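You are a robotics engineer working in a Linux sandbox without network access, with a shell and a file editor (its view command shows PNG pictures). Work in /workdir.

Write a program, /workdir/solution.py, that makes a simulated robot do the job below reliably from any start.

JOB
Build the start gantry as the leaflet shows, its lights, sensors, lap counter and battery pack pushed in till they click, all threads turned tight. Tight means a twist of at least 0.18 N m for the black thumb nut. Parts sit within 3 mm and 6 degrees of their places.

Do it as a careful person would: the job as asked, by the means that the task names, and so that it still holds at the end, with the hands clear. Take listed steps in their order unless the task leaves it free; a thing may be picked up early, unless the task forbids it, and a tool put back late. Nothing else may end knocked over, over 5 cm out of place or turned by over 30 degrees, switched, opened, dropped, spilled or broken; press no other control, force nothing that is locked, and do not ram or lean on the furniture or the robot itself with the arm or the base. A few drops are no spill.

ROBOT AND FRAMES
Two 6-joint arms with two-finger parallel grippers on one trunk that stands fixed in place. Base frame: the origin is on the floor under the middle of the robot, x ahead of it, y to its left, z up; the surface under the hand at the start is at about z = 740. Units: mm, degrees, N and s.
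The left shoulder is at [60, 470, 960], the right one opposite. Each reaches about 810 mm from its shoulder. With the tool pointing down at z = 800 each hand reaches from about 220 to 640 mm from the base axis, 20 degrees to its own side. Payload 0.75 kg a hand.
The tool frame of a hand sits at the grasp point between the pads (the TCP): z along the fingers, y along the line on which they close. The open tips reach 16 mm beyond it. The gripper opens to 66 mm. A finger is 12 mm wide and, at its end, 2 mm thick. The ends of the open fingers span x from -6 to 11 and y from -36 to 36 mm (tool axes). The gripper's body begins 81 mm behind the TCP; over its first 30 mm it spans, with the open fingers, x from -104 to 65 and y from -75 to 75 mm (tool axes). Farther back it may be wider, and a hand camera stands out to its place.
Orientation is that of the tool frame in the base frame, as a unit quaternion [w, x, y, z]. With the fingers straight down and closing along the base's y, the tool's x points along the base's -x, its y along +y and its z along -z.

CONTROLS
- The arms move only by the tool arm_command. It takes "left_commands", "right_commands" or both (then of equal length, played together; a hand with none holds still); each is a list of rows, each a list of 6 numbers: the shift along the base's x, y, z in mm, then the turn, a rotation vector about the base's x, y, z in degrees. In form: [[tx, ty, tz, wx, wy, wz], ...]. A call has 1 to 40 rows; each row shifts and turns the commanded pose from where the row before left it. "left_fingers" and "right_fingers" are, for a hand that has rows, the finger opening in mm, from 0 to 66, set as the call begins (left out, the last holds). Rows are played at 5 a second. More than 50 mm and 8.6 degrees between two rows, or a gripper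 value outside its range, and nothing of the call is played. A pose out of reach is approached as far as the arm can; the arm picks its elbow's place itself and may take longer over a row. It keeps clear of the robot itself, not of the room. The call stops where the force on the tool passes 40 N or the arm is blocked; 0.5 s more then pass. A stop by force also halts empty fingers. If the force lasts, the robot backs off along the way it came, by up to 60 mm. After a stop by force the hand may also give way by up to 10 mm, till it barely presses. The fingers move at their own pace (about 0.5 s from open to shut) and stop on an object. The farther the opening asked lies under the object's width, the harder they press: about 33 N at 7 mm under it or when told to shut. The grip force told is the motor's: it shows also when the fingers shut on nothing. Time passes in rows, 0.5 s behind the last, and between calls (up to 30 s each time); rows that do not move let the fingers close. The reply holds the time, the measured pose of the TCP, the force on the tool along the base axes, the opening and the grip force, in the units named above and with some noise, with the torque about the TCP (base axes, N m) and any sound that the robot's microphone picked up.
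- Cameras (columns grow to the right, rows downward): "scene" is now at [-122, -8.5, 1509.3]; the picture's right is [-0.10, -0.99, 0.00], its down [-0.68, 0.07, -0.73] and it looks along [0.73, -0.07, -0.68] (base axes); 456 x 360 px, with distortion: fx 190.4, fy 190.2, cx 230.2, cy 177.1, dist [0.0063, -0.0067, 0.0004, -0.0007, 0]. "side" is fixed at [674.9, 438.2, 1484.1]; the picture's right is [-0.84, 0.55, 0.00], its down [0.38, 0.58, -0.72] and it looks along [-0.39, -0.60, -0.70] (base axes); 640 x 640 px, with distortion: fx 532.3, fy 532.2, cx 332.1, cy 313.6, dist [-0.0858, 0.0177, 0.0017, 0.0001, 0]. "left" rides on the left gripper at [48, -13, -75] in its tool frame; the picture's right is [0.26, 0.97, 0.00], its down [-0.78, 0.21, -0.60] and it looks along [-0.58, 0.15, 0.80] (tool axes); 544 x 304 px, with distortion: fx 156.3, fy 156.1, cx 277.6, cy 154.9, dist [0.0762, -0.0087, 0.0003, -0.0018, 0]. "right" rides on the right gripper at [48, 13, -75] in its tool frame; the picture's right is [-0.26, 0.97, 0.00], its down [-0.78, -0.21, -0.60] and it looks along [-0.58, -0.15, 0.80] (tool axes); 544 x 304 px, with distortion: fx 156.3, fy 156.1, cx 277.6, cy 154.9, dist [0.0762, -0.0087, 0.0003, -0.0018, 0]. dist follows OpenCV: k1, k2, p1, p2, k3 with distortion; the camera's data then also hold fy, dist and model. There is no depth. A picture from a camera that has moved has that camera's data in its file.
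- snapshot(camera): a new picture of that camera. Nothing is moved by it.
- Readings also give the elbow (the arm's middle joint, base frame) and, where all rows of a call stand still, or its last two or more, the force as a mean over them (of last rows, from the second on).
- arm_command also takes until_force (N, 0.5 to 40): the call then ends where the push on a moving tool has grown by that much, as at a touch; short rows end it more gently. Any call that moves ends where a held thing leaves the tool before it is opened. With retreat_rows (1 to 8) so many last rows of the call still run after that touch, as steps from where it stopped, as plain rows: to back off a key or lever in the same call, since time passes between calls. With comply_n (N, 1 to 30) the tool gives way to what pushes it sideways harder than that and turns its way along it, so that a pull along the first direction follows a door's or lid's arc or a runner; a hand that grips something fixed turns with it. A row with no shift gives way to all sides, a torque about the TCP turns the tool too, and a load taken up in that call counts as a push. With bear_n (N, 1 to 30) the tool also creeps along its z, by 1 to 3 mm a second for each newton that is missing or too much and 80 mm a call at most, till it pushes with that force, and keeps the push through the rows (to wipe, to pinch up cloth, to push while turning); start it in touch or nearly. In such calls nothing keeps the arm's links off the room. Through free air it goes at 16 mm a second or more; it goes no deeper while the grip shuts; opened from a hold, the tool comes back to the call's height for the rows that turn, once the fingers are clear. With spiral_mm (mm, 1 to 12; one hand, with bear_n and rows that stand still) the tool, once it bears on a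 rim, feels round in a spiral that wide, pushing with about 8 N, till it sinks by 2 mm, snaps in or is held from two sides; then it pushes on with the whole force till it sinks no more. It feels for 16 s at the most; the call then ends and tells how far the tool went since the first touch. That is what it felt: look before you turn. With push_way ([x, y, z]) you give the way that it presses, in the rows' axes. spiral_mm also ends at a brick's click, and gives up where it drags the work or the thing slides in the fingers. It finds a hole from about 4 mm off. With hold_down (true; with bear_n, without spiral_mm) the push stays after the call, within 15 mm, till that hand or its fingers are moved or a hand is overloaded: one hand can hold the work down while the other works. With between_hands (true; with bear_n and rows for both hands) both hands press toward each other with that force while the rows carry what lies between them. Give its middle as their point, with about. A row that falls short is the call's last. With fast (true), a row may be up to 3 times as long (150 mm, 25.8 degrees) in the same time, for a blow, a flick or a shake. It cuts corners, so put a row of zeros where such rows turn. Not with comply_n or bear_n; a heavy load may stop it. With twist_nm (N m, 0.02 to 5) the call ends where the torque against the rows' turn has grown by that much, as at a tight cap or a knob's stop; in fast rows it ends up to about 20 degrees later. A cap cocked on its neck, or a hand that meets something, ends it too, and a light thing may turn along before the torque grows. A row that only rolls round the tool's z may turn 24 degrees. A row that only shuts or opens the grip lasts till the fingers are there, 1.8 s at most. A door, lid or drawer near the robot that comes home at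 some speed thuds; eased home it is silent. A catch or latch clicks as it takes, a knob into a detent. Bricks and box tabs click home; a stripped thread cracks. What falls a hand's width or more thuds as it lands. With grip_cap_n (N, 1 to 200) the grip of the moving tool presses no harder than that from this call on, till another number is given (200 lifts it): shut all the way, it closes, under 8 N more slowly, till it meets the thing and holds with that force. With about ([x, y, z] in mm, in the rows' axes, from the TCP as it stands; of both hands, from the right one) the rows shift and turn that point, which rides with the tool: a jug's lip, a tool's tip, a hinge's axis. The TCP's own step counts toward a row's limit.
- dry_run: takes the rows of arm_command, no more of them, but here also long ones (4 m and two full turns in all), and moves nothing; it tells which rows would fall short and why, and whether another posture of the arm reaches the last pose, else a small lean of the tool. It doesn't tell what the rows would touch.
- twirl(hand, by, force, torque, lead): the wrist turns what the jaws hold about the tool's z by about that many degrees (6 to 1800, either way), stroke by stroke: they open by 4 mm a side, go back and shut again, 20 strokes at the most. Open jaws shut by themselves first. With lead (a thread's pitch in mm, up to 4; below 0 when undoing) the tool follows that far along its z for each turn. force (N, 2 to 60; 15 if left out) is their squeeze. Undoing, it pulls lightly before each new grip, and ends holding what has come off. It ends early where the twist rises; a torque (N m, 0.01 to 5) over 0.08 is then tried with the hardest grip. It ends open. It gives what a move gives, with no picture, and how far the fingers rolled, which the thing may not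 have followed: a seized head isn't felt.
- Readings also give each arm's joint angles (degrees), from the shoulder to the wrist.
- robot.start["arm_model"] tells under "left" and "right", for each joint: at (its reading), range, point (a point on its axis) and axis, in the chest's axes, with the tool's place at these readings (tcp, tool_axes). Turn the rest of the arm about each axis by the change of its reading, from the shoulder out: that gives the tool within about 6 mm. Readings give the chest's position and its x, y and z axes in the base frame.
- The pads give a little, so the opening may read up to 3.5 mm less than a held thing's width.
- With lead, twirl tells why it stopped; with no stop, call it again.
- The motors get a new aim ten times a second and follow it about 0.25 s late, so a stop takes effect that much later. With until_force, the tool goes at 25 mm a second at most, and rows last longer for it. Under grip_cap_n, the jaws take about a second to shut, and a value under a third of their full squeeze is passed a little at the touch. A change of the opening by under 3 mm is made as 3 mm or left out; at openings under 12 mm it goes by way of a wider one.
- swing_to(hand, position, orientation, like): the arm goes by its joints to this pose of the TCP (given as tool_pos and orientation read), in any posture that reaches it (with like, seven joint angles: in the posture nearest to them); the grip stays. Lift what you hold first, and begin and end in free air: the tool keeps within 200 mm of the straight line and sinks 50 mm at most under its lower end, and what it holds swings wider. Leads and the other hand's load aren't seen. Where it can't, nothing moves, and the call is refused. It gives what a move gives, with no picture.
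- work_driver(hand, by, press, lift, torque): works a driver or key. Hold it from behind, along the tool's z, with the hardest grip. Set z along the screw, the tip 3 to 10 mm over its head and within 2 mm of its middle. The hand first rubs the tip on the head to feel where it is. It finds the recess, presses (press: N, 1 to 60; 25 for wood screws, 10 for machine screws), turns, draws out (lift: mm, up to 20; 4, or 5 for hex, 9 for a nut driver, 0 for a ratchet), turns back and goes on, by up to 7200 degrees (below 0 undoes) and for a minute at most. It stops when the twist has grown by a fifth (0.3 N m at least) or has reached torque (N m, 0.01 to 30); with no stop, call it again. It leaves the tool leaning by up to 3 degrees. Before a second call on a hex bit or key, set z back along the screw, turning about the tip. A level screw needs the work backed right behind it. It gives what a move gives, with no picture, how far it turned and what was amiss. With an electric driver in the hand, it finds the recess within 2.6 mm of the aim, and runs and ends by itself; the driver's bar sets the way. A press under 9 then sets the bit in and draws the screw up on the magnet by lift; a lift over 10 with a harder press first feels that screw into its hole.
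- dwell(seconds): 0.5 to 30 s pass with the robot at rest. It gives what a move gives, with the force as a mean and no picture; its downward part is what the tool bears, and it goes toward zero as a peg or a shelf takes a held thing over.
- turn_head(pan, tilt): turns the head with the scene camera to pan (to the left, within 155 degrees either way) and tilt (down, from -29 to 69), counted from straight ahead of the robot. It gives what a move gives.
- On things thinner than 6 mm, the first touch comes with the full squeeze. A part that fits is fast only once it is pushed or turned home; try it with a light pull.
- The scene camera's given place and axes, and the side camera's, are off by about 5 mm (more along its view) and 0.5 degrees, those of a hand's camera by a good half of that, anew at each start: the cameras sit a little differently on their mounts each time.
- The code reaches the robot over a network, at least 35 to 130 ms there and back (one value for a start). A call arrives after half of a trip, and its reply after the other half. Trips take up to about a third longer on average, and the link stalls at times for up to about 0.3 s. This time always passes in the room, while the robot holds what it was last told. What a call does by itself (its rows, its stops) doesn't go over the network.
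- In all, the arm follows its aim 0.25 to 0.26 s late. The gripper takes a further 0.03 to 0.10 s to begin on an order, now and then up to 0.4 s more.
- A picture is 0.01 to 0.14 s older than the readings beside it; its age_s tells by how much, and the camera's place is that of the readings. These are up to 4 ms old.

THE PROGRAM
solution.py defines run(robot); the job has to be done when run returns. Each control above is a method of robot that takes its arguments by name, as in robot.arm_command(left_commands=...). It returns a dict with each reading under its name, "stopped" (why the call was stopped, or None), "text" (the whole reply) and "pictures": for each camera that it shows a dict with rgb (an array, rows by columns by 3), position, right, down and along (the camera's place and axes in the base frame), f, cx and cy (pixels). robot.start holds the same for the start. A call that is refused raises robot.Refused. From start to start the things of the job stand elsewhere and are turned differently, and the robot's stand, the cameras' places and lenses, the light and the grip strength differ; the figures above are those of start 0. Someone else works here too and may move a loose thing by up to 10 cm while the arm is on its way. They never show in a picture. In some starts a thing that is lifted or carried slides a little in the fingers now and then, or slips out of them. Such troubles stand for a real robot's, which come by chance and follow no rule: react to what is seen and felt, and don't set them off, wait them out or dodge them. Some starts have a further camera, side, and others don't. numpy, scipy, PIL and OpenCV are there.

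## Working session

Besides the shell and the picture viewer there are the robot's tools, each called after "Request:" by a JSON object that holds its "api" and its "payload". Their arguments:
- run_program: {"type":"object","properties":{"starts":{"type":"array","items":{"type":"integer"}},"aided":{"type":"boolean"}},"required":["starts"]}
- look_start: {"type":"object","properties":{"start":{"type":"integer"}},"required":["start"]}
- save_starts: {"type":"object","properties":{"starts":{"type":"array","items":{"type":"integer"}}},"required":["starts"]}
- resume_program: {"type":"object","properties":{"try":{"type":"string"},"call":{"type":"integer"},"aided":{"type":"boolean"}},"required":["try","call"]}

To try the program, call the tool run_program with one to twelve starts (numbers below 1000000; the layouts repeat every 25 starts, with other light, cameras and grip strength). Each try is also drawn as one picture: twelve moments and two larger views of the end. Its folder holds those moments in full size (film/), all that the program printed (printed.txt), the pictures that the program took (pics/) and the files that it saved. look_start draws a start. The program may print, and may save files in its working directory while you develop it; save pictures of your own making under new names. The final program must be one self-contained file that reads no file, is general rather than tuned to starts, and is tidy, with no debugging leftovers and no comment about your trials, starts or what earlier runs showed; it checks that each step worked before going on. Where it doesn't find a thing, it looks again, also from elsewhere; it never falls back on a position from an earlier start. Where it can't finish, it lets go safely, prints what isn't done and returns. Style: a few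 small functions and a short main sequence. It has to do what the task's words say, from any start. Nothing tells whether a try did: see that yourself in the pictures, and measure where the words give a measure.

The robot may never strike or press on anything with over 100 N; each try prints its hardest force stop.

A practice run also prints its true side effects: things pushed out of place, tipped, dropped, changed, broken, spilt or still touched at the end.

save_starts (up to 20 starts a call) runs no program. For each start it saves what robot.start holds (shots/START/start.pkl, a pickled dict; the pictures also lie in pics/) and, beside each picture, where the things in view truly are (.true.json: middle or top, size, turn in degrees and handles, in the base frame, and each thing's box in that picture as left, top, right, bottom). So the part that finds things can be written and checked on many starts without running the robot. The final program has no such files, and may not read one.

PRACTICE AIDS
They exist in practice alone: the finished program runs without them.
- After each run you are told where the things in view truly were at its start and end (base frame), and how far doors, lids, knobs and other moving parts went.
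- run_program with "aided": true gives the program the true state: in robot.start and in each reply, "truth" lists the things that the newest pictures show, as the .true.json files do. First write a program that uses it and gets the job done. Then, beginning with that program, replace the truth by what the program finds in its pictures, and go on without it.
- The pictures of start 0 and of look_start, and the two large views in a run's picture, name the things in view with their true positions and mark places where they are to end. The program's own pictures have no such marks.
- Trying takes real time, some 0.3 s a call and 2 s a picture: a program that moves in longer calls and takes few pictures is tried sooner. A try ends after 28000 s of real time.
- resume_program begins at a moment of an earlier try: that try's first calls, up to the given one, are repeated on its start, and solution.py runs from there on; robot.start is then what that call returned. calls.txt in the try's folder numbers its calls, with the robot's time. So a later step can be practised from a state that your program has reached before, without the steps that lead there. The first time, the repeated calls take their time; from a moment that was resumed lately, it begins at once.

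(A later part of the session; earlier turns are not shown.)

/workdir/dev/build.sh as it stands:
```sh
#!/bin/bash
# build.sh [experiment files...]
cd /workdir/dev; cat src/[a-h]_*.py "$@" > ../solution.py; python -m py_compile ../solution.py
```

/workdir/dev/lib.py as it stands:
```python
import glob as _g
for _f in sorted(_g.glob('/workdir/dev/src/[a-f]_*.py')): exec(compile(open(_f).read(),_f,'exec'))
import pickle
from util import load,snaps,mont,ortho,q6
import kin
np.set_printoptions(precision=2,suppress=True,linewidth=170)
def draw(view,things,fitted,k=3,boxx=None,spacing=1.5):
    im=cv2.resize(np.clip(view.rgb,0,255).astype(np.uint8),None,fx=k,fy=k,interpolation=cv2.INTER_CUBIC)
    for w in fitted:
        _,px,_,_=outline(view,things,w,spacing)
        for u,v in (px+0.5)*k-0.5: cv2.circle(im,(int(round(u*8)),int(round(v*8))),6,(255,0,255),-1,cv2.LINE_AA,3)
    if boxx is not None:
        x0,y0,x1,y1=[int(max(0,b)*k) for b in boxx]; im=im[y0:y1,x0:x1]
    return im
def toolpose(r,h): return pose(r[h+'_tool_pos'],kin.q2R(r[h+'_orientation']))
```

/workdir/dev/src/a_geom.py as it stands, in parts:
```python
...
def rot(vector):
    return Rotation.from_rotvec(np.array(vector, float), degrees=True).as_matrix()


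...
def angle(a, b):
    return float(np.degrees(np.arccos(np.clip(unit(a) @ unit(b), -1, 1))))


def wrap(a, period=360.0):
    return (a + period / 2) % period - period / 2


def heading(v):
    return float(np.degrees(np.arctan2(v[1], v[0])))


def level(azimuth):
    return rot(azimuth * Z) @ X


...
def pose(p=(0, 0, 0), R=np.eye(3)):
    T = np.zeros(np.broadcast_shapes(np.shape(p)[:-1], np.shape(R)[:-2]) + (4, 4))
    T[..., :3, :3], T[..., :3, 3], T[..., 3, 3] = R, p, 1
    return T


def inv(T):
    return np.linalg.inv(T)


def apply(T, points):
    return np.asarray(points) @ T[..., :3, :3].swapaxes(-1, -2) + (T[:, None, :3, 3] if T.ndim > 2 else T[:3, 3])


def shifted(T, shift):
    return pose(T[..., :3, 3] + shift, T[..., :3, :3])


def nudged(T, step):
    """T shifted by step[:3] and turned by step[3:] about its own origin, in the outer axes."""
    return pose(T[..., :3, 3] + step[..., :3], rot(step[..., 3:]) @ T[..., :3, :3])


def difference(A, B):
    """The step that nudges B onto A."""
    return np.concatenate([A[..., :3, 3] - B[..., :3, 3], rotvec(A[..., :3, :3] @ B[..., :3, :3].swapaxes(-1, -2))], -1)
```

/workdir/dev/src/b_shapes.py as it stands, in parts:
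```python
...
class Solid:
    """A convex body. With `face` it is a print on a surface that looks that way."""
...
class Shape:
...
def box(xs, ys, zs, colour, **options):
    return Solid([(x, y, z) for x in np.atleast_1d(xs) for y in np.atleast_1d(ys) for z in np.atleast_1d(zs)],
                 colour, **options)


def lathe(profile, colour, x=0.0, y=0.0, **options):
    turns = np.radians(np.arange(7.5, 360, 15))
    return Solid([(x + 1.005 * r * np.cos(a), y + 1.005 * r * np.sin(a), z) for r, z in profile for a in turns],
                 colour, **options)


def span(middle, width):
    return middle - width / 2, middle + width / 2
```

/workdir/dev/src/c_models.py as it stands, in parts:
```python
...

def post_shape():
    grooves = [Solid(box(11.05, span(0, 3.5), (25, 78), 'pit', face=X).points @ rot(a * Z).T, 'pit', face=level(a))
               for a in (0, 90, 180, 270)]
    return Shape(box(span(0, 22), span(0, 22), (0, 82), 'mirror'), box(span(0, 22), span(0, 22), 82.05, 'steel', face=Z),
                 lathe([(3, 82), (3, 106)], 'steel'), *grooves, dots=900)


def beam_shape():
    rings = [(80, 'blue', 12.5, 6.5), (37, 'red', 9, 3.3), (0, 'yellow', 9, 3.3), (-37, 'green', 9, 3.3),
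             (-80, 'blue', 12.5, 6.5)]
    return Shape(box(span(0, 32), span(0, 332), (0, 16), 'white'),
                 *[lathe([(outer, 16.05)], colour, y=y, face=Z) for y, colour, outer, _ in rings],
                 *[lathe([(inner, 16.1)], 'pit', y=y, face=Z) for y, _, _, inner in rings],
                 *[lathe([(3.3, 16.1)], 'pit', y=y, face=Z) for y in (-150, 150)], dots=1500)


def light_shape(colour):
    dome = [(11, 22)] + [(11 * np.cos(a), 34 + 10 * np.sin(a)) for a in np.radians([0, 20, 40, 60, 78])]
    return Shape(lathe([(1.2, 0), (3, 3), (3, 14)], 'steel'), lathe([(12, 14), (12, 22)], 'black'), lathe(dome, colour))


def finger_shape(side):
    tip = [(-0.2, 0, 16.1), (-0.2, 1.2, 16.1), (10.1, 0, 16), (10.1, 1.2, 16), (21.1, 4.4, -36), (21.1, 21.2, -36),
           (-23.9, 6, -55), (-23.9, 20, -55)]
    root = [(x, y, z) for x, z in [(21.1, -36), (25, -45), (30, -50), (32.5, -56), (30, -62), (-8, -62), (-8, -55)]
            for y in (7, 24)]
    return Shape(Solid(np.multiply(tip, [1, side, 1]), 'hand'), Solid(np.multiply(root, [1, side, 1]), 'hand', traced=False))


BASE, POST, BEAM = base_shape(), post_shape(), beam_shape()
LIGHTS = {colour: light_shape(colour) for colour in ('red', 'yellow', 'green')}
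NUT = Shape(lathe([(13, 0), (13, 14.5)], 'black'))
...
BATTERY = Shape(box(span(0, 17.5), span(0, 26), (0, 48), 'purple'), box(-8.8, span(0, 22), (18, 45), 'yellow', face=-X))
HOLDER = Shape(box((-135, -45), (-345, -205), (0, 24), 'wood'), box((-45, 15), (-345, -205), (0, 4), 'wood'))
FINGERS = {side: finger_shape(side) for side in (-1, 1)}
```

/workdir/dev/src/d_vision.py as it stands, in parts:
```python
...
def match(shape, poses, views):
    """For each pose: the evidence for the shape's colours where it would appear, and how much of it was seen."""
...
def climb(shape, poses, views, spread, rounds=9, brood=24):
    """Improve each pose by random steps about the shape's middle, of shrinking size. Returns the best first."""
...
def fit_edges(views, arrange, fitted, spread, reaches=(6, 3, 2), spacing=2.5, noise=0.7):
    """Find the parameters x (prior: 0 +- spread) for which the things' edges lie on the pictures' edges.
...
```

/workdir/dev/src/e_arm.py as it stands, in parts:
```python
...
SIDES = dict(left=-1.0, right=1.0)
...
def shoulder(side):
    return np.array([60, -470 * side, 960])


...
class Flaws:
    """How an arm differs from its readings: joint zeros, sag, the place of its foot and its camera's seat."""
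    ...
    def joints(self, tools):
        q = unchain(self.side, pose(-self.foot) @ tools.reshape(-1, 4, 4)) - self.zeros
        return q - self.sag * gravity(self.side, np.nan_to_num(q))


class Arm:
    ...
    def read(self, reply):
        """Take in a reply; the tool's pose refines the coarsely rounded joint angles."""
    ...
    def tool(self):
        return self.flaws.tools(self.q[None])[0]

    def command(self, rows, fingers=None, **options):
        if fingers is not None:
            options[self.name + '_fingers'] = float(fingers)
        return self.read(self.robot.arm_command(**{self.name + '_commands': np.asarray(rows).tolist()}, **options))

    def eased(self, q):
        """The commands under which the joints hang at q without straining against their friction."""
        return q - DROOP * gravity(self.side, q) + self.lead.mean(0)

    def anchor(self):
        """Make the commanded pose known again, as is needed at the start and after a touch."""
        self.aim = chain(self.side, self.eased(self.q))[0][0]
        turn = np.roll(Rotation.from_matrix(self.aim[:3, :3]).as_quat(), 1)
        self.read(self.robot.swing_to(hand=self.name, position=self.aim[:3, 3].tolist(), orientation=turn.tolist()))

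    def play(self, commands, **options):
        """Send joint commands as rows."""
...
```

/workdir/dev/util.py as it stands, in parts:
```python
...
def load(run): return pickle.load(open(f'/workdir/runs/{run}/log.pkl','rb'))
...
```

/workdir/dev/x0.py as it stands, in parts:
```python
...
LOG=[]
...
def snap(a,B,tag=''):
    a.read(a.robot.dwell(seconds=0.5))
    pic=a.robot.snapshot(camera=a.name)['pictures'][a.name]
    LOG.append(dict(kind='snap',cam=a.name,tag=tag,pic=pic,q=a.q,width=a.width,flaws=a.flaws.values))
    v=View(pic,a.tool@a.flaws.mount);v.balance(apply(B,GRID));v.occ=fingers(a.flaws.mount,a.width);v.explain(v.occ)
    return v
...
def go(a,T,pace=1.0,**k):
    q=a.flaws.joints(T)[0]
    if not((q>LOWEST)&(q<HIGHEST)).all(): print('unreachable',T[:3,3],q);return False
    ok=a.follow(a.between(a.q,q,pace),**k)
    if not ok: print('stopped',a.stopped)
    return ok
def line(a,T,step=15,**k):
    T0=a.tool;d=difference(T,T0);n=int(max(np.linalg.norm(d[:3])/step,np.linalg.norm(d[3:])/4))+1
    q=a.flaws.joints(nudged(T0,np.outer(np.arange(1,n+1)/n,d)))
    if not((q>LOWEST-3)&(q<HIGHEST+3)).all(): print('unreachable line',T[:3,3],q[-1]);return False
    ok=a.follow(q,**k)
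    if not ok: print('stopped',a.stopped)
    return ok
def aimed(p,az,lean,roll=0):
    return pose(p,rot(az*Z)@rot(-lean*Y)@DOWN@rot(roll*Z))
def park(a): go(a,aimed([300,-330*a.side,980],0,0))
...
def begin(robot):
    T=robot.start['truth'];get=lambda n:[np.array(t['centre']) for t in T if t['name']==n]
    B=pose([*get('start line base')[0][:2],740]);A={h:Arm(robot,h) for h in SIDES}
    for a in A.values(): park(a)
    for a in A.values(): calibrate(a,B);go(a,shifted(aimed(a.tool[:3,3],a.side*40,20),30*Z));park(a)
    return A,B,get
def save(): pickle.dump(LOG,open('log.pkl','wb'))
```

```bash
cd /workdir; ls runs shots v pics start0 start0/pics | head -150; head -c 3000 v/truth.txt; cat dev/t9.py
```

```text
pics:

runs:
003_start0
004_start3
005_start1
005_start14
005_start2
006_start1
007_start1
007_start3
007_start6

shots:
0
1
10
11
12
13
14
15
16
17
18
19
2
20
21
22
23
24
3
4
5
6
7
8
9

start0:
pics

start0/pics:
000_left.json
000_left.png
000_right.json
000_right.png
000_scene.json
000_scene.png
000_side.json
000_side.png

v:
a.png
b.png
c.png
side0.png
side1.png
side2.png
truth.txt
-- 0 ['left', 'right', 'scene', 'side']
   battery pack         [529.0, -362.0, 749.0] [26.0, 18.0, 48.0] 173.0 90 [740.0, 757.0] 
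   black thumb nut      [362.0, 184.0, 747.0] [26.0, 26.0, 15.0] 1.0 0 [740.0, 755.0] 
   black thumb nut      [420.0, 96.0, 747.0] [26.0, 26.0, 15.0] -172.0 0 [740.0, 755.0] 
   gantry beam          [324.0, -45.0, 748.0] [332.0, 32.0, 16.0] -92.0 0 [740.0, 756.0] 
   gantry post          [398.0, 12.0, 793.0] [22.0, 22.0, 106.0] -108.0 0 [740.0, 846.0] 
   gantry post          [487.0, 140.0, 793.0] [22.0, 22.0, 106.0] -100.0 0 [740.0, 846.0] 
   green start light    [512.0, -477.0, 752.0] [24.0, 24.0, 44.0] -106.0 94 [736.0, 767.0] 
   lane sensor          [348.0, -270.0, 750.0] [20.0, 20.0, 38.0] 15.0 90 [740.0, 760.0] 
   lane sensor          [512.0, -538.0, 750.0] [20.0, 20.0, 38.0] 150.0 90 [740.0, 760.0] 
   lap counter          [456.0, -482.0, 749.0] [54.0, 18.0, 46.0] 10.0 90 [740.0, 758.0] 
   leaflet              [673.0, -361.0, 873.0] [420.0, 193.0, 265.0] -87.0 0 [740.0, 1005.0] 
   red start light      [401.0, -483.0, 752.0] [24.0, 24.0, 44.0] -39.0 94 [736.0, 767.0] 
   start line base      [485.0, -115.0, 753.0] [350.0, 110.0, 26.0] -90.0 0 [740.0, 766.0] 
   yellow start light   [288.0, -489.0, 752.0] [24.0, 24.0, 44.0] -80.0 94 [736.0, 767.0] 
-- 1 ['left', 'right', 'scene', 'side']
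   battery pack         [269.0, -246.0, 749.0] [26.0, 18.0, 48.0] -24.0 90 [740.0, 757.0] 
   black thumb nut      [268.0, 300.0, 747.0] [26.0, 26.0, 15.0] 126.0 0 [740.0, 755.0] 
   black thumb nut      [395.0, 322.0, 747.0] [26.0, 26.0, 15.0] 41.0 0 [740.0, 755.0] 
   gantry beam          [262.0, -22.0, 748.0] [332.0, 32.0, 16.0] -85.0 0 [740.0, 756.0] 
   gantry post          [401.0, 189.0, 793.0] [22.0, 22.0, 106.0] -120.0 0 [740.0, 846.0] 
   gantry post          [451.0, 248.0, 793.0] [22.0, 22.0, 106.0] -108.0 0 [740.0, 846.0] 
   green start light    [267.0, -325.0, 752.0] [24.0, 24.0, 44.0] 122.0 94 [736.0, 767.0] 
   lane sensor          [254.0, -434.0, 750.0] [20.0, 20.0, 38.0] 68.0 90 [740.0, 760.0] 
   lane sensor          [378.0, -431.0, 750.0] [20.0, 20.0, 38.0] -69.0 90 [740.0, 760.0] 
   lap counter          [428.0, -314.0, 769.0] [54.0, 18.0, 46.0] -90.0 0 [746.0, 792.0] 
   leaflet              [626.0, -285.0, 873.0] [420.0, 193.0, 265.0] -90.0 0 [740.0, 1005.0] 
   red start light      [429.0, -453.0, 752.0] [24.0, 24.0, 44.0] 144.0 94 [736.0, 767.0] 
   start line base      [435.0, -65.0, 753.0] [350.0, 110.0, 26.0] -90.0 0 [740.0, 766.0] 
   yellow start light   [487.0, -337.0, 752.0] [24.0, 24.0, 44.0] 139.0 94 [736.0, 767.0] 
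-- 2 ['left', 'right', 'scene', 'side']
   battery pack         [250.0, -243.0, 749.0] [26.0, 18.0, 48.0] -90.0 90 [740.0, 757.0] 
   black thumb nut      [289.0, 262.0, 747.0] [26.0, 26.0, 15.0] 54.0 0 [740.0, 755.0] 
   black thumb nut      [533.0, 174.0, 747.0] [26.0, 26.0, 15.0] 93.0 0 [740.0, 755.0] 
   gantry beam          [329.0, -67.0, 748.0] [332.0, 32.0, 16.0] -89.0 0 [from lib import *
import time
GRID=np.array([(x,y,0) for x in np.arange(-230,80,12) for y in np.arange(-550,420,12)],float)
def fit_flaws(name,S):
    q=np.array([s[0] for s in S]);C=np.array([s[1] for s in S]);W=np.array([s[2] for s in S])
    def f(x):
        F=Flaws(name,x*Flaws.SPREAD)
        return np.r_[(W@difference(F.tools(q)@F.mount,C)[...,None]).ravel(),x]
    r=least_squares(f,np.zeros(21),loss='soft_l1',f_scale=2);return Flaws(name,r.x*Flaws.SPREAD),np.sqrt(np.mean(r.fun**2))
class Fake: pass
def reading(h,r):
    f=Fake();f.start=r;return Arm(f,h)
def fingers(M,w): return [(FINGERS[s],inv(M)@pose([0,s*(w+1)/2,0])) for s in(-1,1)]
RUNS={'005_start1':(1,435,-65),'005_start2':(2,435,-65),'005_start14':(14,485,-65)}
def prepared(run,lean=False):
    cal=pickle.load(open('cal2.pkl','rb'))[run];L=load(run);B=pose([*RUNS[run][1:],740]);F={}
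    for h in SIDES:
        S=[(reading(h,e['r']).q,c[1],np.linalg.cholesky(np.linalg.inv(c[2]+np.diag([.15,.15,.15,.04,.04,.04])**2)).T) for e,c in zip(snaps(L,'cal'),cal) if c[0]==h]
        F[h],chi=fit_flaws(h,S)
    out=[]
    for e in snaps(L):
        if e['cam']=='scene': continue
        h=e['cam'];a=reading(h,e['r']);a.flaws=F[h];v=View(e['pic'],a.tool@F[h].mount);v.balance(apply(B,GRID))
        v.occ=fingers(F[h].mount,a.width);v.tag=e['tag'];v.arm=a
        v.explain(v.occ+[(BASE,inv(v.camera)@B)]);out.append(v)
        if lean: v.likeness=v.evidence=None
    return out,B
def resting(shape,R,xy,z=740):
    T=pose(R=R);P=apply(T,shape.points);m=apply(T,shape.middle[None])[:,0]
    return pose(np.c_[xy[0]-m[:,0],xy[1]-m[:,1],z-P[...,2].min(1)],R)
import json
def truth(s):
    import glob
    T={}
    for f in glob.glob(f'../shots/{s}/pics/*.true.json'):
        d=json.load(open(f));d=d if isinstance(d,list) else d.get('things',d)
        for t in d: T[(t['name'],tuple(t['centre']))]=t
    return list(T.values())
SH={'gantry post':(POST,[0]),'black thumb nut':(NUT,[0]),'lane sensor':(SENSOR,[90]),'red start light':(LIGHTS['red'],[94]),'yellow start light':(LIGHTS['yellow'],[94]),'green start light':(LIGHTS['green'],[94]),'lap counter':(COUNTER,[0,90,-90]),'battery pack':(BATTERY,[90,-90]),'gantry beam':(BEAM,[0])}
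if __name__=='__main__':
  ims=[];res=[]
  for run in RUNS:
    V,B=prepared(run)
    for t in truth(RUNS[run][0]):
        if t['name'] not in SH: continue
        sh,tl=SH[t['name']];c=np.array(t['centre'])
        vs=[v for v in V if v.tag==t['name'] and (np.linalg.norm(v.arm.tool[:2,3]-c[:2])<30 or sh is BEAM)]
        if not vs: continue
        t0=time.time()
        R=np.array([rot(a*Z)@rot(b*Y) for a in range(0,360,15) for b in tl]);P=resting(sh,R,c+[2,-2,0],max(740,t['foot_top_z'][0]))
        P=P[np.argsort(-match(sh,P,vs)[0])[:8]]
        P=climb(sh,P,vs,[4,4,1,1,1,10])[0];t1=time.time()
        M=pose(sh.middle)
        arr=lambda x:[[(sh,inv(v.camera)@nudged(P@M,x)@inv(M))]+v.occ for v in vs]
        x,cov,n=fit_edges(vs,arr,[0],[3,3,3,6,6,6],reaches=(3,2,2),spacing=2)
        T=nudged(P@M,x)@inv(M);s,a=match(sh,T[None],vs)
        print(run,t['name'].ljust(20),apply(T,sh.middle)-c,'tilt %.1f'%angle(T[:3,2],Z),x,n[0],'%.0f %.2f'%(s[0],s[0]/a[0]),'%.2f %.2f'%(t1-t0,time.time()-t1))
        res.append((run,t['name'],T,[V.index(v) for v in vs]))
        if sh is not BEAM:
          for v,th in zip(vs[:1],arr(x)):
            u=v.project(apply(T,sh.middle));ims.append(draw(v,th,[0],4,(u[0]-32,u[1]-32,u[0]+32,u[1]+32),spacing=2.5))
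  mont(ims,8,'../v/a.png');pickle.dump(res,open('found.pkl','wb'))
```

View /workdir/start0/pics/000_side.png

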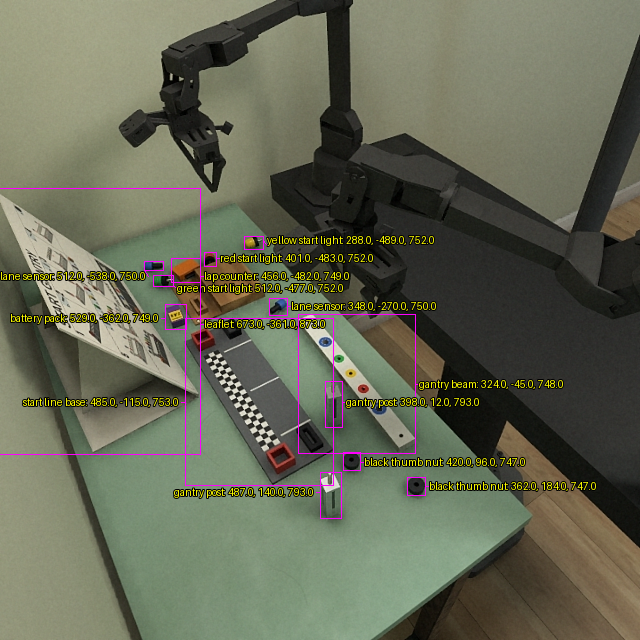

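View /workdir/start0/pics/000_scene.png

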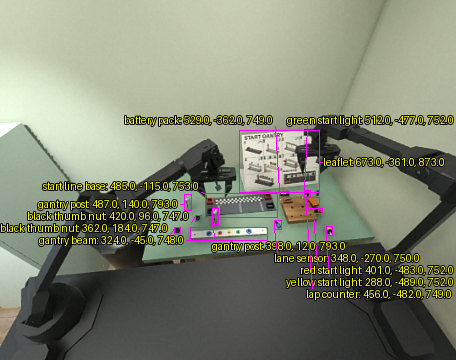

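```bash
cd /workdir/dev; cat > t17.py <<'E'
import json,glob,numpy as np
def truth(s):
    T={}
    for f in glob.glob(f'../shots/{s}/pics/*.true.json'):
        d=json.load(open(f));d=d if isinstance(d,list) else d.get('things',d)
        for t in d: T[(t['name'],tuple(t['centre']))]=t
    return list(T.values())
ab={'battery pack':'bat','black thumb nut':'nut','gantry beam':'beam','gantry post':'post','green start light':'G','red start light':'R','yellow start light':'Y','lane sensor':'S','lap counter':'cnt'}
for s in range(25):
    T=truth(s);b=[t for t in T if t['name']=='start line base'][0]['centre']
    o=[]
    for t in sorted(T,key=lambda t:t['name']):
        if t['name'] in ab:
            c=t['centre'];x=f"{ab[t['name']]}({c[0]-b[0]:.0f},{c[1]-b[1]:.0f}"
            z=c[2]-740;tl=t['tilt'] if 'tilt' in t else 0
            norm={'bat':(9,90),'nut':(7,0),'beam':(8,0),'post':(53,0),'G':(12,94),'R':(12,94),'Y':(12,94),'S':(10,90),'cnt':(9,90)}[ab[t['name']]]
            if abs(z-norm[0])>0.6 or abs(tl-norm[1])>1.5: x+=f" z{z:.0f} t{tl:.0f}"
            o.append(x+')')
    print(s,b[:2],' '.join(o))
E
python t17.py
```

```text
0 [485.0, -115.0] bat(44,-247) nut(-123,299) nut(-65,211) beam(-161,70) post(-87,127) post(2,255) G(27,-362) S(27,-423) S(-137,-155) cnt(-29,-367) R(-84,-368) Y(-197,-374)
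1 [435.0, -65.0] bat(-166,-181) nut(-40,387) nut(-167,365) beam(-173,43) post(-34,254) post(16,313) G(-168,-260) S(-57,-366) S(-181,-369) cnt(-7,-249 z29 t0) R(-6,-388) Y(52,-272)
2 [435.0, -65.0] bat(-185,-178) nut(98,239) nut(-146,327) beam(-106,-2) post(-37,210) post(-82,310) G(-29,-403) S(38,-387) S(-162,-269) cnt(-152,-376 z23 t0) R(-200,-133) Y(-79,-412)
3 [535.0, -65.0] bat(-175,-35) nut(-162,275) nut(-160,382) beam(-113,68) post(41,271) post(-49,344) G(-197,-163) S(-202,-295) S(-31,-265 z23 t0) cnt(61,-244) R(-96,-387) Y(-174,-388)
4 [435.0, -65.0] bat(-141,-401) nut(-135,318) nut(93,358) beam(-175,34) post(51,204) post(105,285) G(-8,-240 z26 t6) S(-110,4) S(-17,-439) cnt(-191,-261) R(-172,-443) Y(21,-373)
5 [435.0, -65.0] bat(-66,-427) nut(90,199) nut(-20,228) beam(-123,-11) post(-120,222) post(-81,295) G(-162,-276) S(-200,-235) S(-91,-374 z9 t79) cnt(-7,-249 z29 t0) R(-34,-365) Y(11,-378)
6 [435.0, -65.0] bat(-194,-370) nut(-62,255) nut(-100,346) beam(-114,-22) post(105,188) post(-14,323) G(35,-209) S(-166,-252) S(-198,-55) cnt(54,-310) R(-159,-405) Y(-183,-165)
7 [385.0, -65.0] bat(-17,-422) nut(-57,213) nut(-44,311) beam(-157,87) post(112,166) post(32,350) G(-57,-373) S(-118,-123) S(58,-342) cnt(36,-222 z12 t97)
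8 [485.0, -65.0] bat(42,-203) nut(56,252) nut(-124,235) beam(-176,31) post(-104,129) post(-38,221) G(-187,-301) S(-70,-453) S(-185,-181) cnt(38,-325 z11 t85) R(-14,-382) Y(-66,-376)
9 [435.0, -65.0] bat(40,-262 z11 t87) nut(-29,341) nut(13,271) beam(-136,40) post(101,193) post(88,289) G(-82,-413) S(-106,-175) S(20,-334 z14 t90) cnt(-192,-200) R(-62,-380) Y(-138,-381)
10 [435.0, -65.0] bat(41,-417) nut(-135,198) nut(185,260) beam(-168,-4) post(91,207) post(-105,284) G(-192,-250) S(48,-340) S(-36,-384) cnt(46,-266 z11 t90) R(-165,-384) Y(-85,-420)
11 [435.0, -115.0] bat(-9,-400) nut(-168,291) nut(16,300) beam(-144,-42) post(-117,208) post(-114,309) G(-91,-404) S(137,37) S(61,-317) cnt(50,-219 z11 t90) R(-119,-356) Y(-180,-266)
12 [435.0, -65.0] bat(51,-244) nut(-40,286) nut(10,338) beam(-116,-30) post(-102,254) post(49,266) G(-158,-243) S(-144,172) S(-50,-424) cnt(-30,-271 z26 t24) R(-166,-346) Y(4,-414)
13 [435.0, -65.0] bat(-173,-159) nut(-78,296) nut(54,237) beam(-167,64) post(-62,214) post(96,340) G(-26,-227 z26 t32) S(46,-311) S(61,-232) cnt(-186,-353) R(29,-384) Y(-47,-384)
14 [485.0, -65.0] bat(-61,-413) nut(-187,291) nut(4,211) beam(-143,45) post(112,202) post(13,329) G(-176,-263) S(-166,-347) S(7,-408) cnt(-189,-191) R(-21,-198) Y(37,-256)
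15 [435.0, -65.0] bat(-191,-223) nut(-35,226) nut(-149,252) beam(-126,19) post(93,231) post(-83,239) G(56,-386) S(-9,-476) S(-185,85) cnt(34,-310 z12 t93) R(-56,-368) Y(-33,-423)
16 [435.0, -65.0] bat(57,-315) nut(147,214) nut(-100,310) beam(-107,98) post(111,262) post(-18,334) G(-60,-304 z33 t0) S(-180,-86) S(-169,-205) cnt(34,-219 z12 t88) R(-9,-385) Y(9,-291 z16 t94)
17 [435.0, -65.0] bat(46,-205) nut(-6,264) nut(-56,327) beam(-141,40) post(58,209) post(100,316) G(-203,-340) S(-181,-401) S(-50,-440) cnt(-184,-243) R(67,-290) Y(-125,-169)
18 [435.0, -65.0] bat(-168,-137) nut(149,213) nut(40,333) beam(-92,6) post(-140,112) post(-34,247) G(-62,-364) S(-186,-387) S(20,-376) cnt(46,-268 z11 t87) R(-154,-261) Y(-33,-416)
19 [535.0, -65.0] bat(-185,-173) nut(-65,388) nut(-166,93) beam(-102,38) post(-11,223) post(112,291) G(-61,-361) S(-203,30) S(-192,-14) cnt(-103,-426) R(54,-354) Y(3,-196)
20 [485.0, -115.0] bat(51,-291) nut(75,383) nut(-47,288) beam(-158,3) post(-16,240) post(55,216) G(49,-242) S(-96,-398) S(-24,-321 z14 t90) cnt(-177,-246) R(21,-384) Y(-25,-192)
21 [435.0, -65.0] bat(-185,-340) nut(-6,340) nut(-148,367) beam(-147,125) post(132,238) post(96,312) G(-106,-399) S(24,-327) S(67,-261) cnt(-14,-359 z12 t89) R(-73,-374) Y(-193,-204)
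22 [485.0, -115.0] bat(-187,-316) nut(-8,325) nut(4,240) beam(-103,17) post(92,156) post(105,298) G(-187,98) S(-177,-183) S(-25,-204 z14 t90) cnt(-97,-409) R(8,-378) Y(19,-329 z16 t111)
23 [435.0, -65.0] bat(-134,-408) nut(-140,5) nut(0,216) beam(-132,217) post(98,221) post(14,270) G(-180,-245) S(34,-403) S(-135,-156) cnt(32,-243 z12 t95) R(-75,-417) Y(57,-315)
24 [435.0, -65.0] bat(32,-281 z11 t95) nut(104,236) nut(-4,292) beam(-115,31) post(-52,278) post(56,345) G(-197,-86) S(-100,-405) S(16,-382) cnt(20,-206 z13 t90) R(-16,-309 z16 t94) Y(-28,-256 z25 t21)
```

```bash
cd /workdir; ls runs/003_start0 runs/003_start0/pics | head -40; ls runs/007_start1; cat runs/007_start1/printed.txt | head -40
```

```text
runs/003_start0:
calls.txt
film
film.png
pics
printed.txt
solution.py

runs/003_start0/pics:
000_left.json
000_left.png
000_right.json
000_right.png
000_scene.json
000_scene.png
000_side.json
000_side.png
002_scene.json
002_scene.png
004_right.json
004_right.png
006_right.json
006_right.png
009_right.json
009_right.png
011_right.json
011_right.png
013_right.json
013_right.png
016_right.json
016_right.png
calls.txt
film
film.png
log.pkl
pics
printed.txt
solution.py
left sight [499.     0.94] [ 1.03 -4.57 -1.4   0.13 -1.8   0.59] chi 0.24 [59. 39. 65. -8. 63. 32.]
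left sight [395.     0.95] [1.13 0.98 0.04 0.07 0.02 0.09] chi 0.32 [ 59.  36.  75. -24.  64.  44.]
left sight [549.     0.91] [ 0.3   0.08 -0.04  0.15 -0.04 -0.02] chi 0.38 [57. 42. 64.  9. 55. 27.]
left sight [353.     0.92] [-0.45  0.09 -0.44 -0.07  0.3  -0.12] chi 0.39 [ 75.  42.  77. -60.  64. 105.]
left sight [589.     0.89] [ 0.46  0.42 -0.11 -0.1   0.14  0.01] chi 0.40 [ 51.  46.  53.   1.  76. -50.]
left sight [431.     0.94] [ 0.67  0.7  -0.36 -0.13  0.25 -0.06] chi 0.45 [ 53.  31.  88.   8.  33. 158.]
right sight [484.     0.92] [ 2.33  5.76  1.44 -2.37 -2.41  1.86] chi 0.38 [50. 19. 99. -7. 48. 24.]
right sight [413.     0.85] [ 0.49 -0.53 -0.49  0.13 -0.39 -0.01] chi 0.44 [ 49.  17. 107. -26.  47.  43.]
right sight [552.     0.86] [ 1.66 -1.07  0.66 -0.08  0.1  -0.26] chi 0.61 [47. 23. 99. 17. 41. 13.]
right sight [309.     0.92] [-1.3  -1.59 -0.33 -0.15 -0.35  0.11] chi 0.69 [ 71.  22. 113. -70.  53. 123.]
right sight [585.     0.92] [ 0.31  0.62  0.33 -0.33 -0.12 -0.04] chi 0.70 [ 40.  26.  90.   3.  59. -59.]
right sight [417.     0.96] [ 1.09 -1.6  -0.02  0.25 -0.06 -0.11] chi 0.83 [ 41.  14. 114.  26.  24. 133.]
```

```bash
cd /workdir/dev; python -c "
import cv2,numpy as np
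ims=[cv2.imread(f'../runs/003_start0/pics/{n}_right.png') for n in ('009','011','013','016')]
M=np.vstack([np.hstack(ims[:2]),np.hstack(ims[2:])]);cv2.imwrite('../v/a.png',cv2.resize(M,None,fx=1.6,fy=1.6,interpolation=cv2.INTER_CUBIC))"
```

```text
(no output)
```

View /workdir/v/a.png

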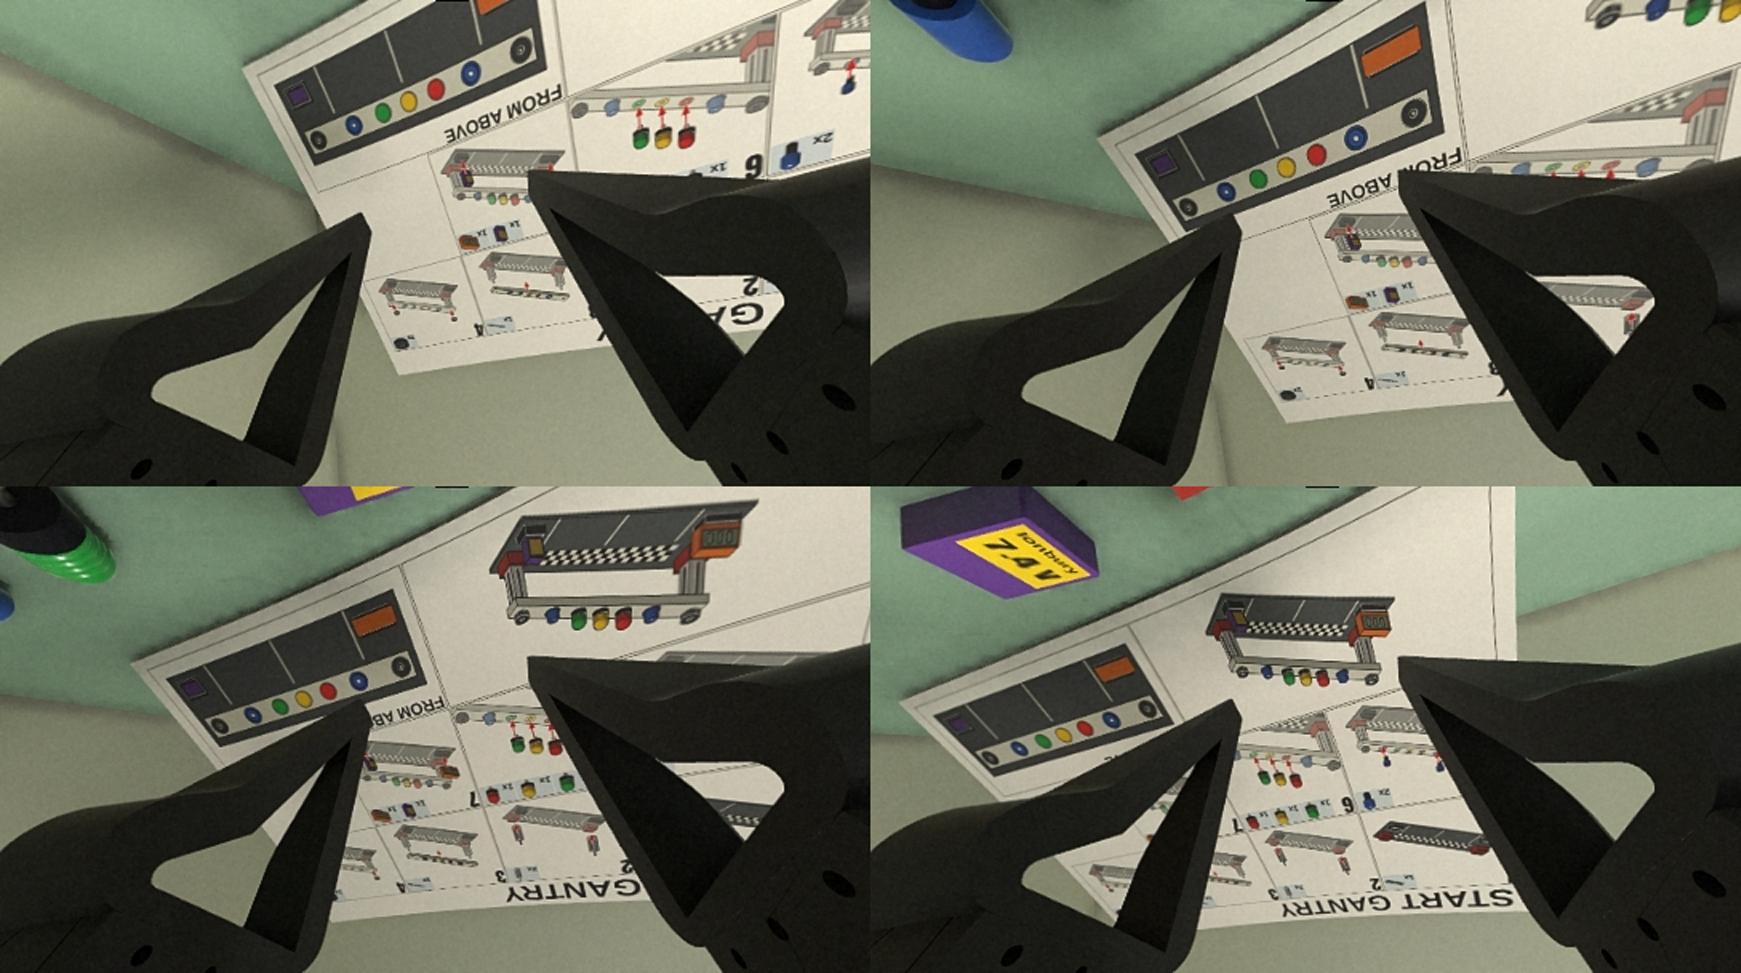

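```bash
cd /workdir/dev; python - <<'E'
s=open('src/c_models.py').read()
a=s.index('def post_shape');b=s.index('def finger_shape')
s=s[:a]+'''def post_shape():
    groove = box(11.05, span(0, 3.8), (24, 78), 'pit', face=X)
    return Shape(box(span(0, 22), span(0, 22), (0, 80), 'mirror'), box(span(0, 22), span(0, 22), 80.05, 'steel', face=Z),
                 lathe([(3, 80), (3, 106)], 'steel'),
                 *[Solid(groove.points @ rot(a * Z).T, 'pit', face=level(a)) for a in (0, 90, 180, 270)], dots=900)


def beam_shape():
    rings = [(85, 'blue', 12.5, 6.3), (40, 'red', 9.4, 3.2), (0, 'yellow', 9.4, 3.2), (-40, 'green', 9.4, 3.2),
             (-85, 'blue', 12.5, 6.3)]
    return Shape(box(span(0, 32), span(0, 332), (0, 16), 'white'),
                 *[lathe([(outer, 16.05)], colour, y=y, face=Z) for y, colour, outer, _ in rings],
                 *[lathe([(inner, 16.1)], 'pit', y=y, face=Z) for y, _, _, inner in rings],
                 *[lathe([(3.3, 16.1)], 'pit', y=y, face=Z) for y in (-150, 150)], dots=1500)


def light_shape(colour):
    dome = [(11, 22)] + [(11 * np.cos(a), 36 + 8 * np.sin(a)) for a in np.radians([0, 20, 40, 60, 78])]
    return Shape(lathe([(1.2, 0), (3, 3), (3, 13)], 'steel'), lathe([(12, 13), (12, 22)], 'black'), lathe(dome, colour))


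'''+s[b:]
a=s.index('NUT = ');b=s.index('HOLDER = ')
s=s[:a]+'''NUT = Shape(lathe([(8, 0), (8, 4.5)], 'black'), lathe([(13, 4.5), (13, 14.5)], 'black'))
SENSOR = Shape(lathe([(4.5, 0), (6, 1.5), (6, 22)], 'black'), lathe([(10, 22), (10, 35), (9, 37.2), (7, 38)], 'blue'))
COUNTER = Shape(box(span(0, 10), span(0, 30), (0, 10), 'black'), box(span(0, 18), span(0, 54), (10, 46), 'orange'),
                box(-9.05, span(0, 46), (17, 41), 'plate', face=-X))
BATTERY = Shape(box(span(0, 17.5), span(0, 26), (0, 48), 'purple'), box(-8.8, span(0, 23), (18.5, 45), 'yellow', face=-X))
'''+s[b:]
open('src/c_models.py','w').write(s)
E
cat > y0.py <<'E'

import os
class Thing:
    def __init__(s,name,shape,T): s.name,s.shape,s.T=name,shape,T
class St: pass
S=St()
def checkpoint(name):
    for a in S.A.values(): r=a.read(a.robot.dwell(seconds=0.5))
    d=dict(B=S.B,things={k:t.T for k,t in S.things.items()},arms={h:(a.flaws.values,a.sightings,a.aim,a.held and a.held.name,a.grip) for h,a in S.A.items()},truth=S.truth)
    pickle.dump(d,open(f'state_{name}.pkl','wb'));print('CHECKPOINT',name,r['t']);save()
SHAPES=dict(post=POST,beam=BEAM,nut=NUT,sensor=SENSOR,counter=COUNTER,battery=BATTERY,**LIGHTS)
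def restore(robot,path):
    d=pickle.load(open(path,'rb'));S.B=d['B'];S.truth=d['truth'];S.things={k:Thing(k,SHAPES[k.rstrip('012')],T) for k,T in d['things'].items()}
    S.A={h:Arm(robot,h) for h in SIDES}
    for h,a in S.A.items():
        v,a.sightings,a.aim,n,a.grip=d['arms'][h];a.flaws=Flaws(h,v);a.held=S.things.get(n)
    return S.A['left'],S.A['right']
def get(n): return [np.array(t['centre']) for t in S.truth if t['name']==n]
def fresh(robot):
    S.A,S.B,_=begin(robot);S.truth=robot.start['truth'];S.things={}
    for a in S.A.values(): a.held=a.grip=None
    return S.A['left'],S.A['right']
def resting(shape,R,xy,z=740):
    T=pose(R=R);P=apply(T,shape.points);m=apply(T,shape.middle[None])[:,0]
    return pose(np.c_[xy[0]-m[:,0],xy[1]-m[:,1],z-P[...,2].min(1)],R)
def scene_of(C,a,skip=()):
    return [(BASE,inv(C)@S.B)]+[(t.shape,inv(C)@t.T) for t in S.things.values() if t is not a.held and t not in skip]
def find(name,views,c,tilts,z=740):
    sh=SHAPES[name.rstrip('012')];R=np.array([rot(a*Z)@rot(b*Y) for a in range(0,360,15) for b in tilts]);P=resting(sh,R,c,z)
    P=climb(sh,P[np.argsort(-match(sh,P,views)[0])[:8]],views,[4,4,1,1,1,10])[0];M=pose(sh.middle)
    x,cov,n=fit_edges(views,lambda x:[[(sh,inv(v.camera)@nudged(P@M,x)@inv(M))]+v.occ for v in views],[0],[3,3,1.5,2,2,6],reaches=(3,2,2),spacing=2)
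    T=nudged(P@M,x)@inv(M);print('find',name,apply(T,sh.middle)-c,'tilt %.1f yaw %.1f'%(angle(T[:3,2],Z),heading(T[:3,0])),n[0])
    S.things[name]=t=Thing(name,sh,T);return t
def settle(a,T,tol=0.4,tries=4):
    """fine positioning; returns residual"""
    goal=a.flaws.joints(T)[0];extra=np.zeros(6)
    for i in range(tries):
        d=difference(T,a.tool)
        if np.linalg.norm(d[:3])<tol and np.linalg.norm(d[3:])<0.5: break
        q0=a.q;miss=goal-q0;way=np.where(np.abs(miss)>[.03,.04,.04,.07,.07,.15],np.sign(miss),0)
        e=a.eased(np.where(way!=0,goal,q0)[None])[0];lead=np.where(way>0,a.lead[1],a.lead[0])-a.lead.mean(0)
        a.play(np.array([e+np.abs(way)*lead]*3+[e]))
        left=goal-a.q
        LOG.append(dict(kind='fine',q0=q0,goal=goal,way=way,q=a.q,lead=a.lead.copy(),arm=a.name))
        for k,s in enumerate((-1,1)): a.lead[k]+=np.where(way==s,np.clip(0.6*left,-.15,.15),0)
    return difference(T,a.tool)
def inspect(a,tag,traced=(),spread=(2,1,2,3,3,3)):
    """fit camera and grip; returns true tool pose"""
    v=snap(a,S.B,tag);C=v.camera;M=a.flaws.mount;h=a.held
    def arr(x):
        sc=scene_of(nudged(C,x[:6]),a)
        return [([(h.shape,inv(M)@pose(x[6:9],rot(x[9:12]))@a.grip)] if h else [])+sc+v.occ]
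    names=([h.name] if h else [])+['base']+[t.name for t in S.things.values() if t is not h]
    idx=[i for i,n in enumerate(names) if n=='base' or n in traced or (h and i==0)]
    x,cov,n=fit_edges([v],arr,idx,[2,2,2,.6,.6,.6,*spread],reaches=(5,3,2,2),spacing=2.5)
    LOG[-1]['scene']=[(nm,T) for nm,(_,T) in zip(names,arr(x)[0])];LOG[-1]['occ']=[T for _,T in v.occ]
    if h: a.grip=pose(x[6:9],rot(x[9:12]))@a.grip
    T=nudged(C,x[:6])@inv(M);print(' inspect',tag,'tool',difference(T,a.tool),'grip',x[6:],n.round(2).tolist())
    return T
def show(a,r,tag):
    print('  ',tag,'stop',r['stopped'],'F',a.force,'M',r[a.name+'_moment'],'w',a.width,r[a.name+'_grip_force'],'tool',a.tool[:3,3]-S.B[:3,3]);txt=r['text']
    extra=[l for l in txt.split('\n') if not l.startswith(('left_','right_','t:','chest','head'))];print('     |',' '.join(extra)[:400])
def grip(a,w,n=3,**k):
    if a.aim is None: a.anchor()
    return a.command(np.zeros((n,6)),fingers=w,**k)
def hover(a,goal,tag,traced=(),rounds=3):
    """bring held thing to pose goal by vision"""
    bias=np.eye(4)
    for i in range(rounds):
        res=settle(a,inv(bias)@goal@inv(a.grip))
        T=inspect(a,tag,traced,(2,1,2,3,3,3) if i==0 else (.5,.5,.5,1,1,1));bias=T@inv(a.tool);e=difference(T@a.grip,goal)
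        print('  hover',i,'res',res,'err',e)
        if np.linalg.norm(e[:2])<0.4 and np.linalg.norm(e[3:])<0.8: break
    return bias
def pick(a,t,T,w,opening=None,**k):
    grip(a,opening or min(66,w+24),1)
    up=shifted(T,-70*T[:3,2]);line(a,up);line(a,shifted(T,-20*T[:3,2]));line(a,T,step=8);print('  pick res',settle(a,T,0.7))
    show(a,grip(a,0,5,**k),'shut');a.held=t;a.grip=inv(a.tool)@t.T;a.grip[1,3]-=apply(a.grip,t.shape.middle)[1]
def release(a,bias=np.eye(4),w=None):
    a.held.T=bias@a.tool@a.grip;a.held=None;show(a,grip(a,w or min(66,a.width+16),4),'open')
def approach_view(a,c,az,h=110,lean=0,tag='find'):
    T=aimed(np.r_[c[:2],740+h],az,lean);go(a,shifted(T,max(0,170-h)*Z));line(a,T);return snap(a,S.B,tag)
E
cat > y1.py <<'E'
def post(a,name,c,y):
    az=heading(c-shoulder(a.side))
    vs=[approach_view(a,c-20*level(az+d),az+d,150) for d in(-25,25)]
    t=find(name,vs,c,[0]);yaw=heading(t.T[:3,0]);yaw=az+wrap(yaw-az,90)
    t.T=pose([*t.T[:2,3],740],rot(yaw*Z));T=aimed(t.T[:3,3]+62*Z,yaw,0);T=shifted(T,-3.5*T[:3,0])
    go(a,shifted(T,90*Z));pick(a,t,T,22);line(a,shifted(T,70*Z))
    goal=S.B@pose([24,y,32]);az=heading(goal[:3,3]-shoulder(a.side));goal=goal@pose(R=rot(90*round(az/90)*Z))
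    go(a,shifted(goal@inv(a.grip),35*Z));line(a,goal@inv(a.grip))
    bias=hover(a,goal,'post')
    checkpoint(name+'_hover')
    for dz in(-6,-12,-20,-27,-30):
        line(a,inv(bias)@shifted(goal,dz*Z)@inv(a.grip),step=3,until_force=10);r=a.read(a.robot.dwell(seconds=0.5));show(a,r,'down %d'%dz);print('     part',(bias@a.tool@a.grip)[:3,3]-S.B[:3,3])
        if a.aim is None: break
    show(a,a.command(np.zeros((5,6)),bear_n=12,spiral_mm=4),'spiral');a.aim=None
    T=inspect(a,'in');print('  part',difference(T@a.grip,goal))
    release(a,T@inv(a.tool));line(a,shifted(a.tool,60*Z));inspect(a,'after',[name]);line(a,shifted(a.tool,40*Z))
def run(robot):
    print('can read',os.path.exists('/workdir/dev/y1.py'))
    l,r=fresh(robot);checkpoint('cal')
    P=sorted(get('gantry post'),key=lambda c:c[1])
    post(r,'post0',P[0],-150.1);park(r)
    post(l,'post1',P[1],150.1);park(l);checkpoint('posts')
E
./build.sh x0.py y0.py y1.py
```

```text
(no output)
```

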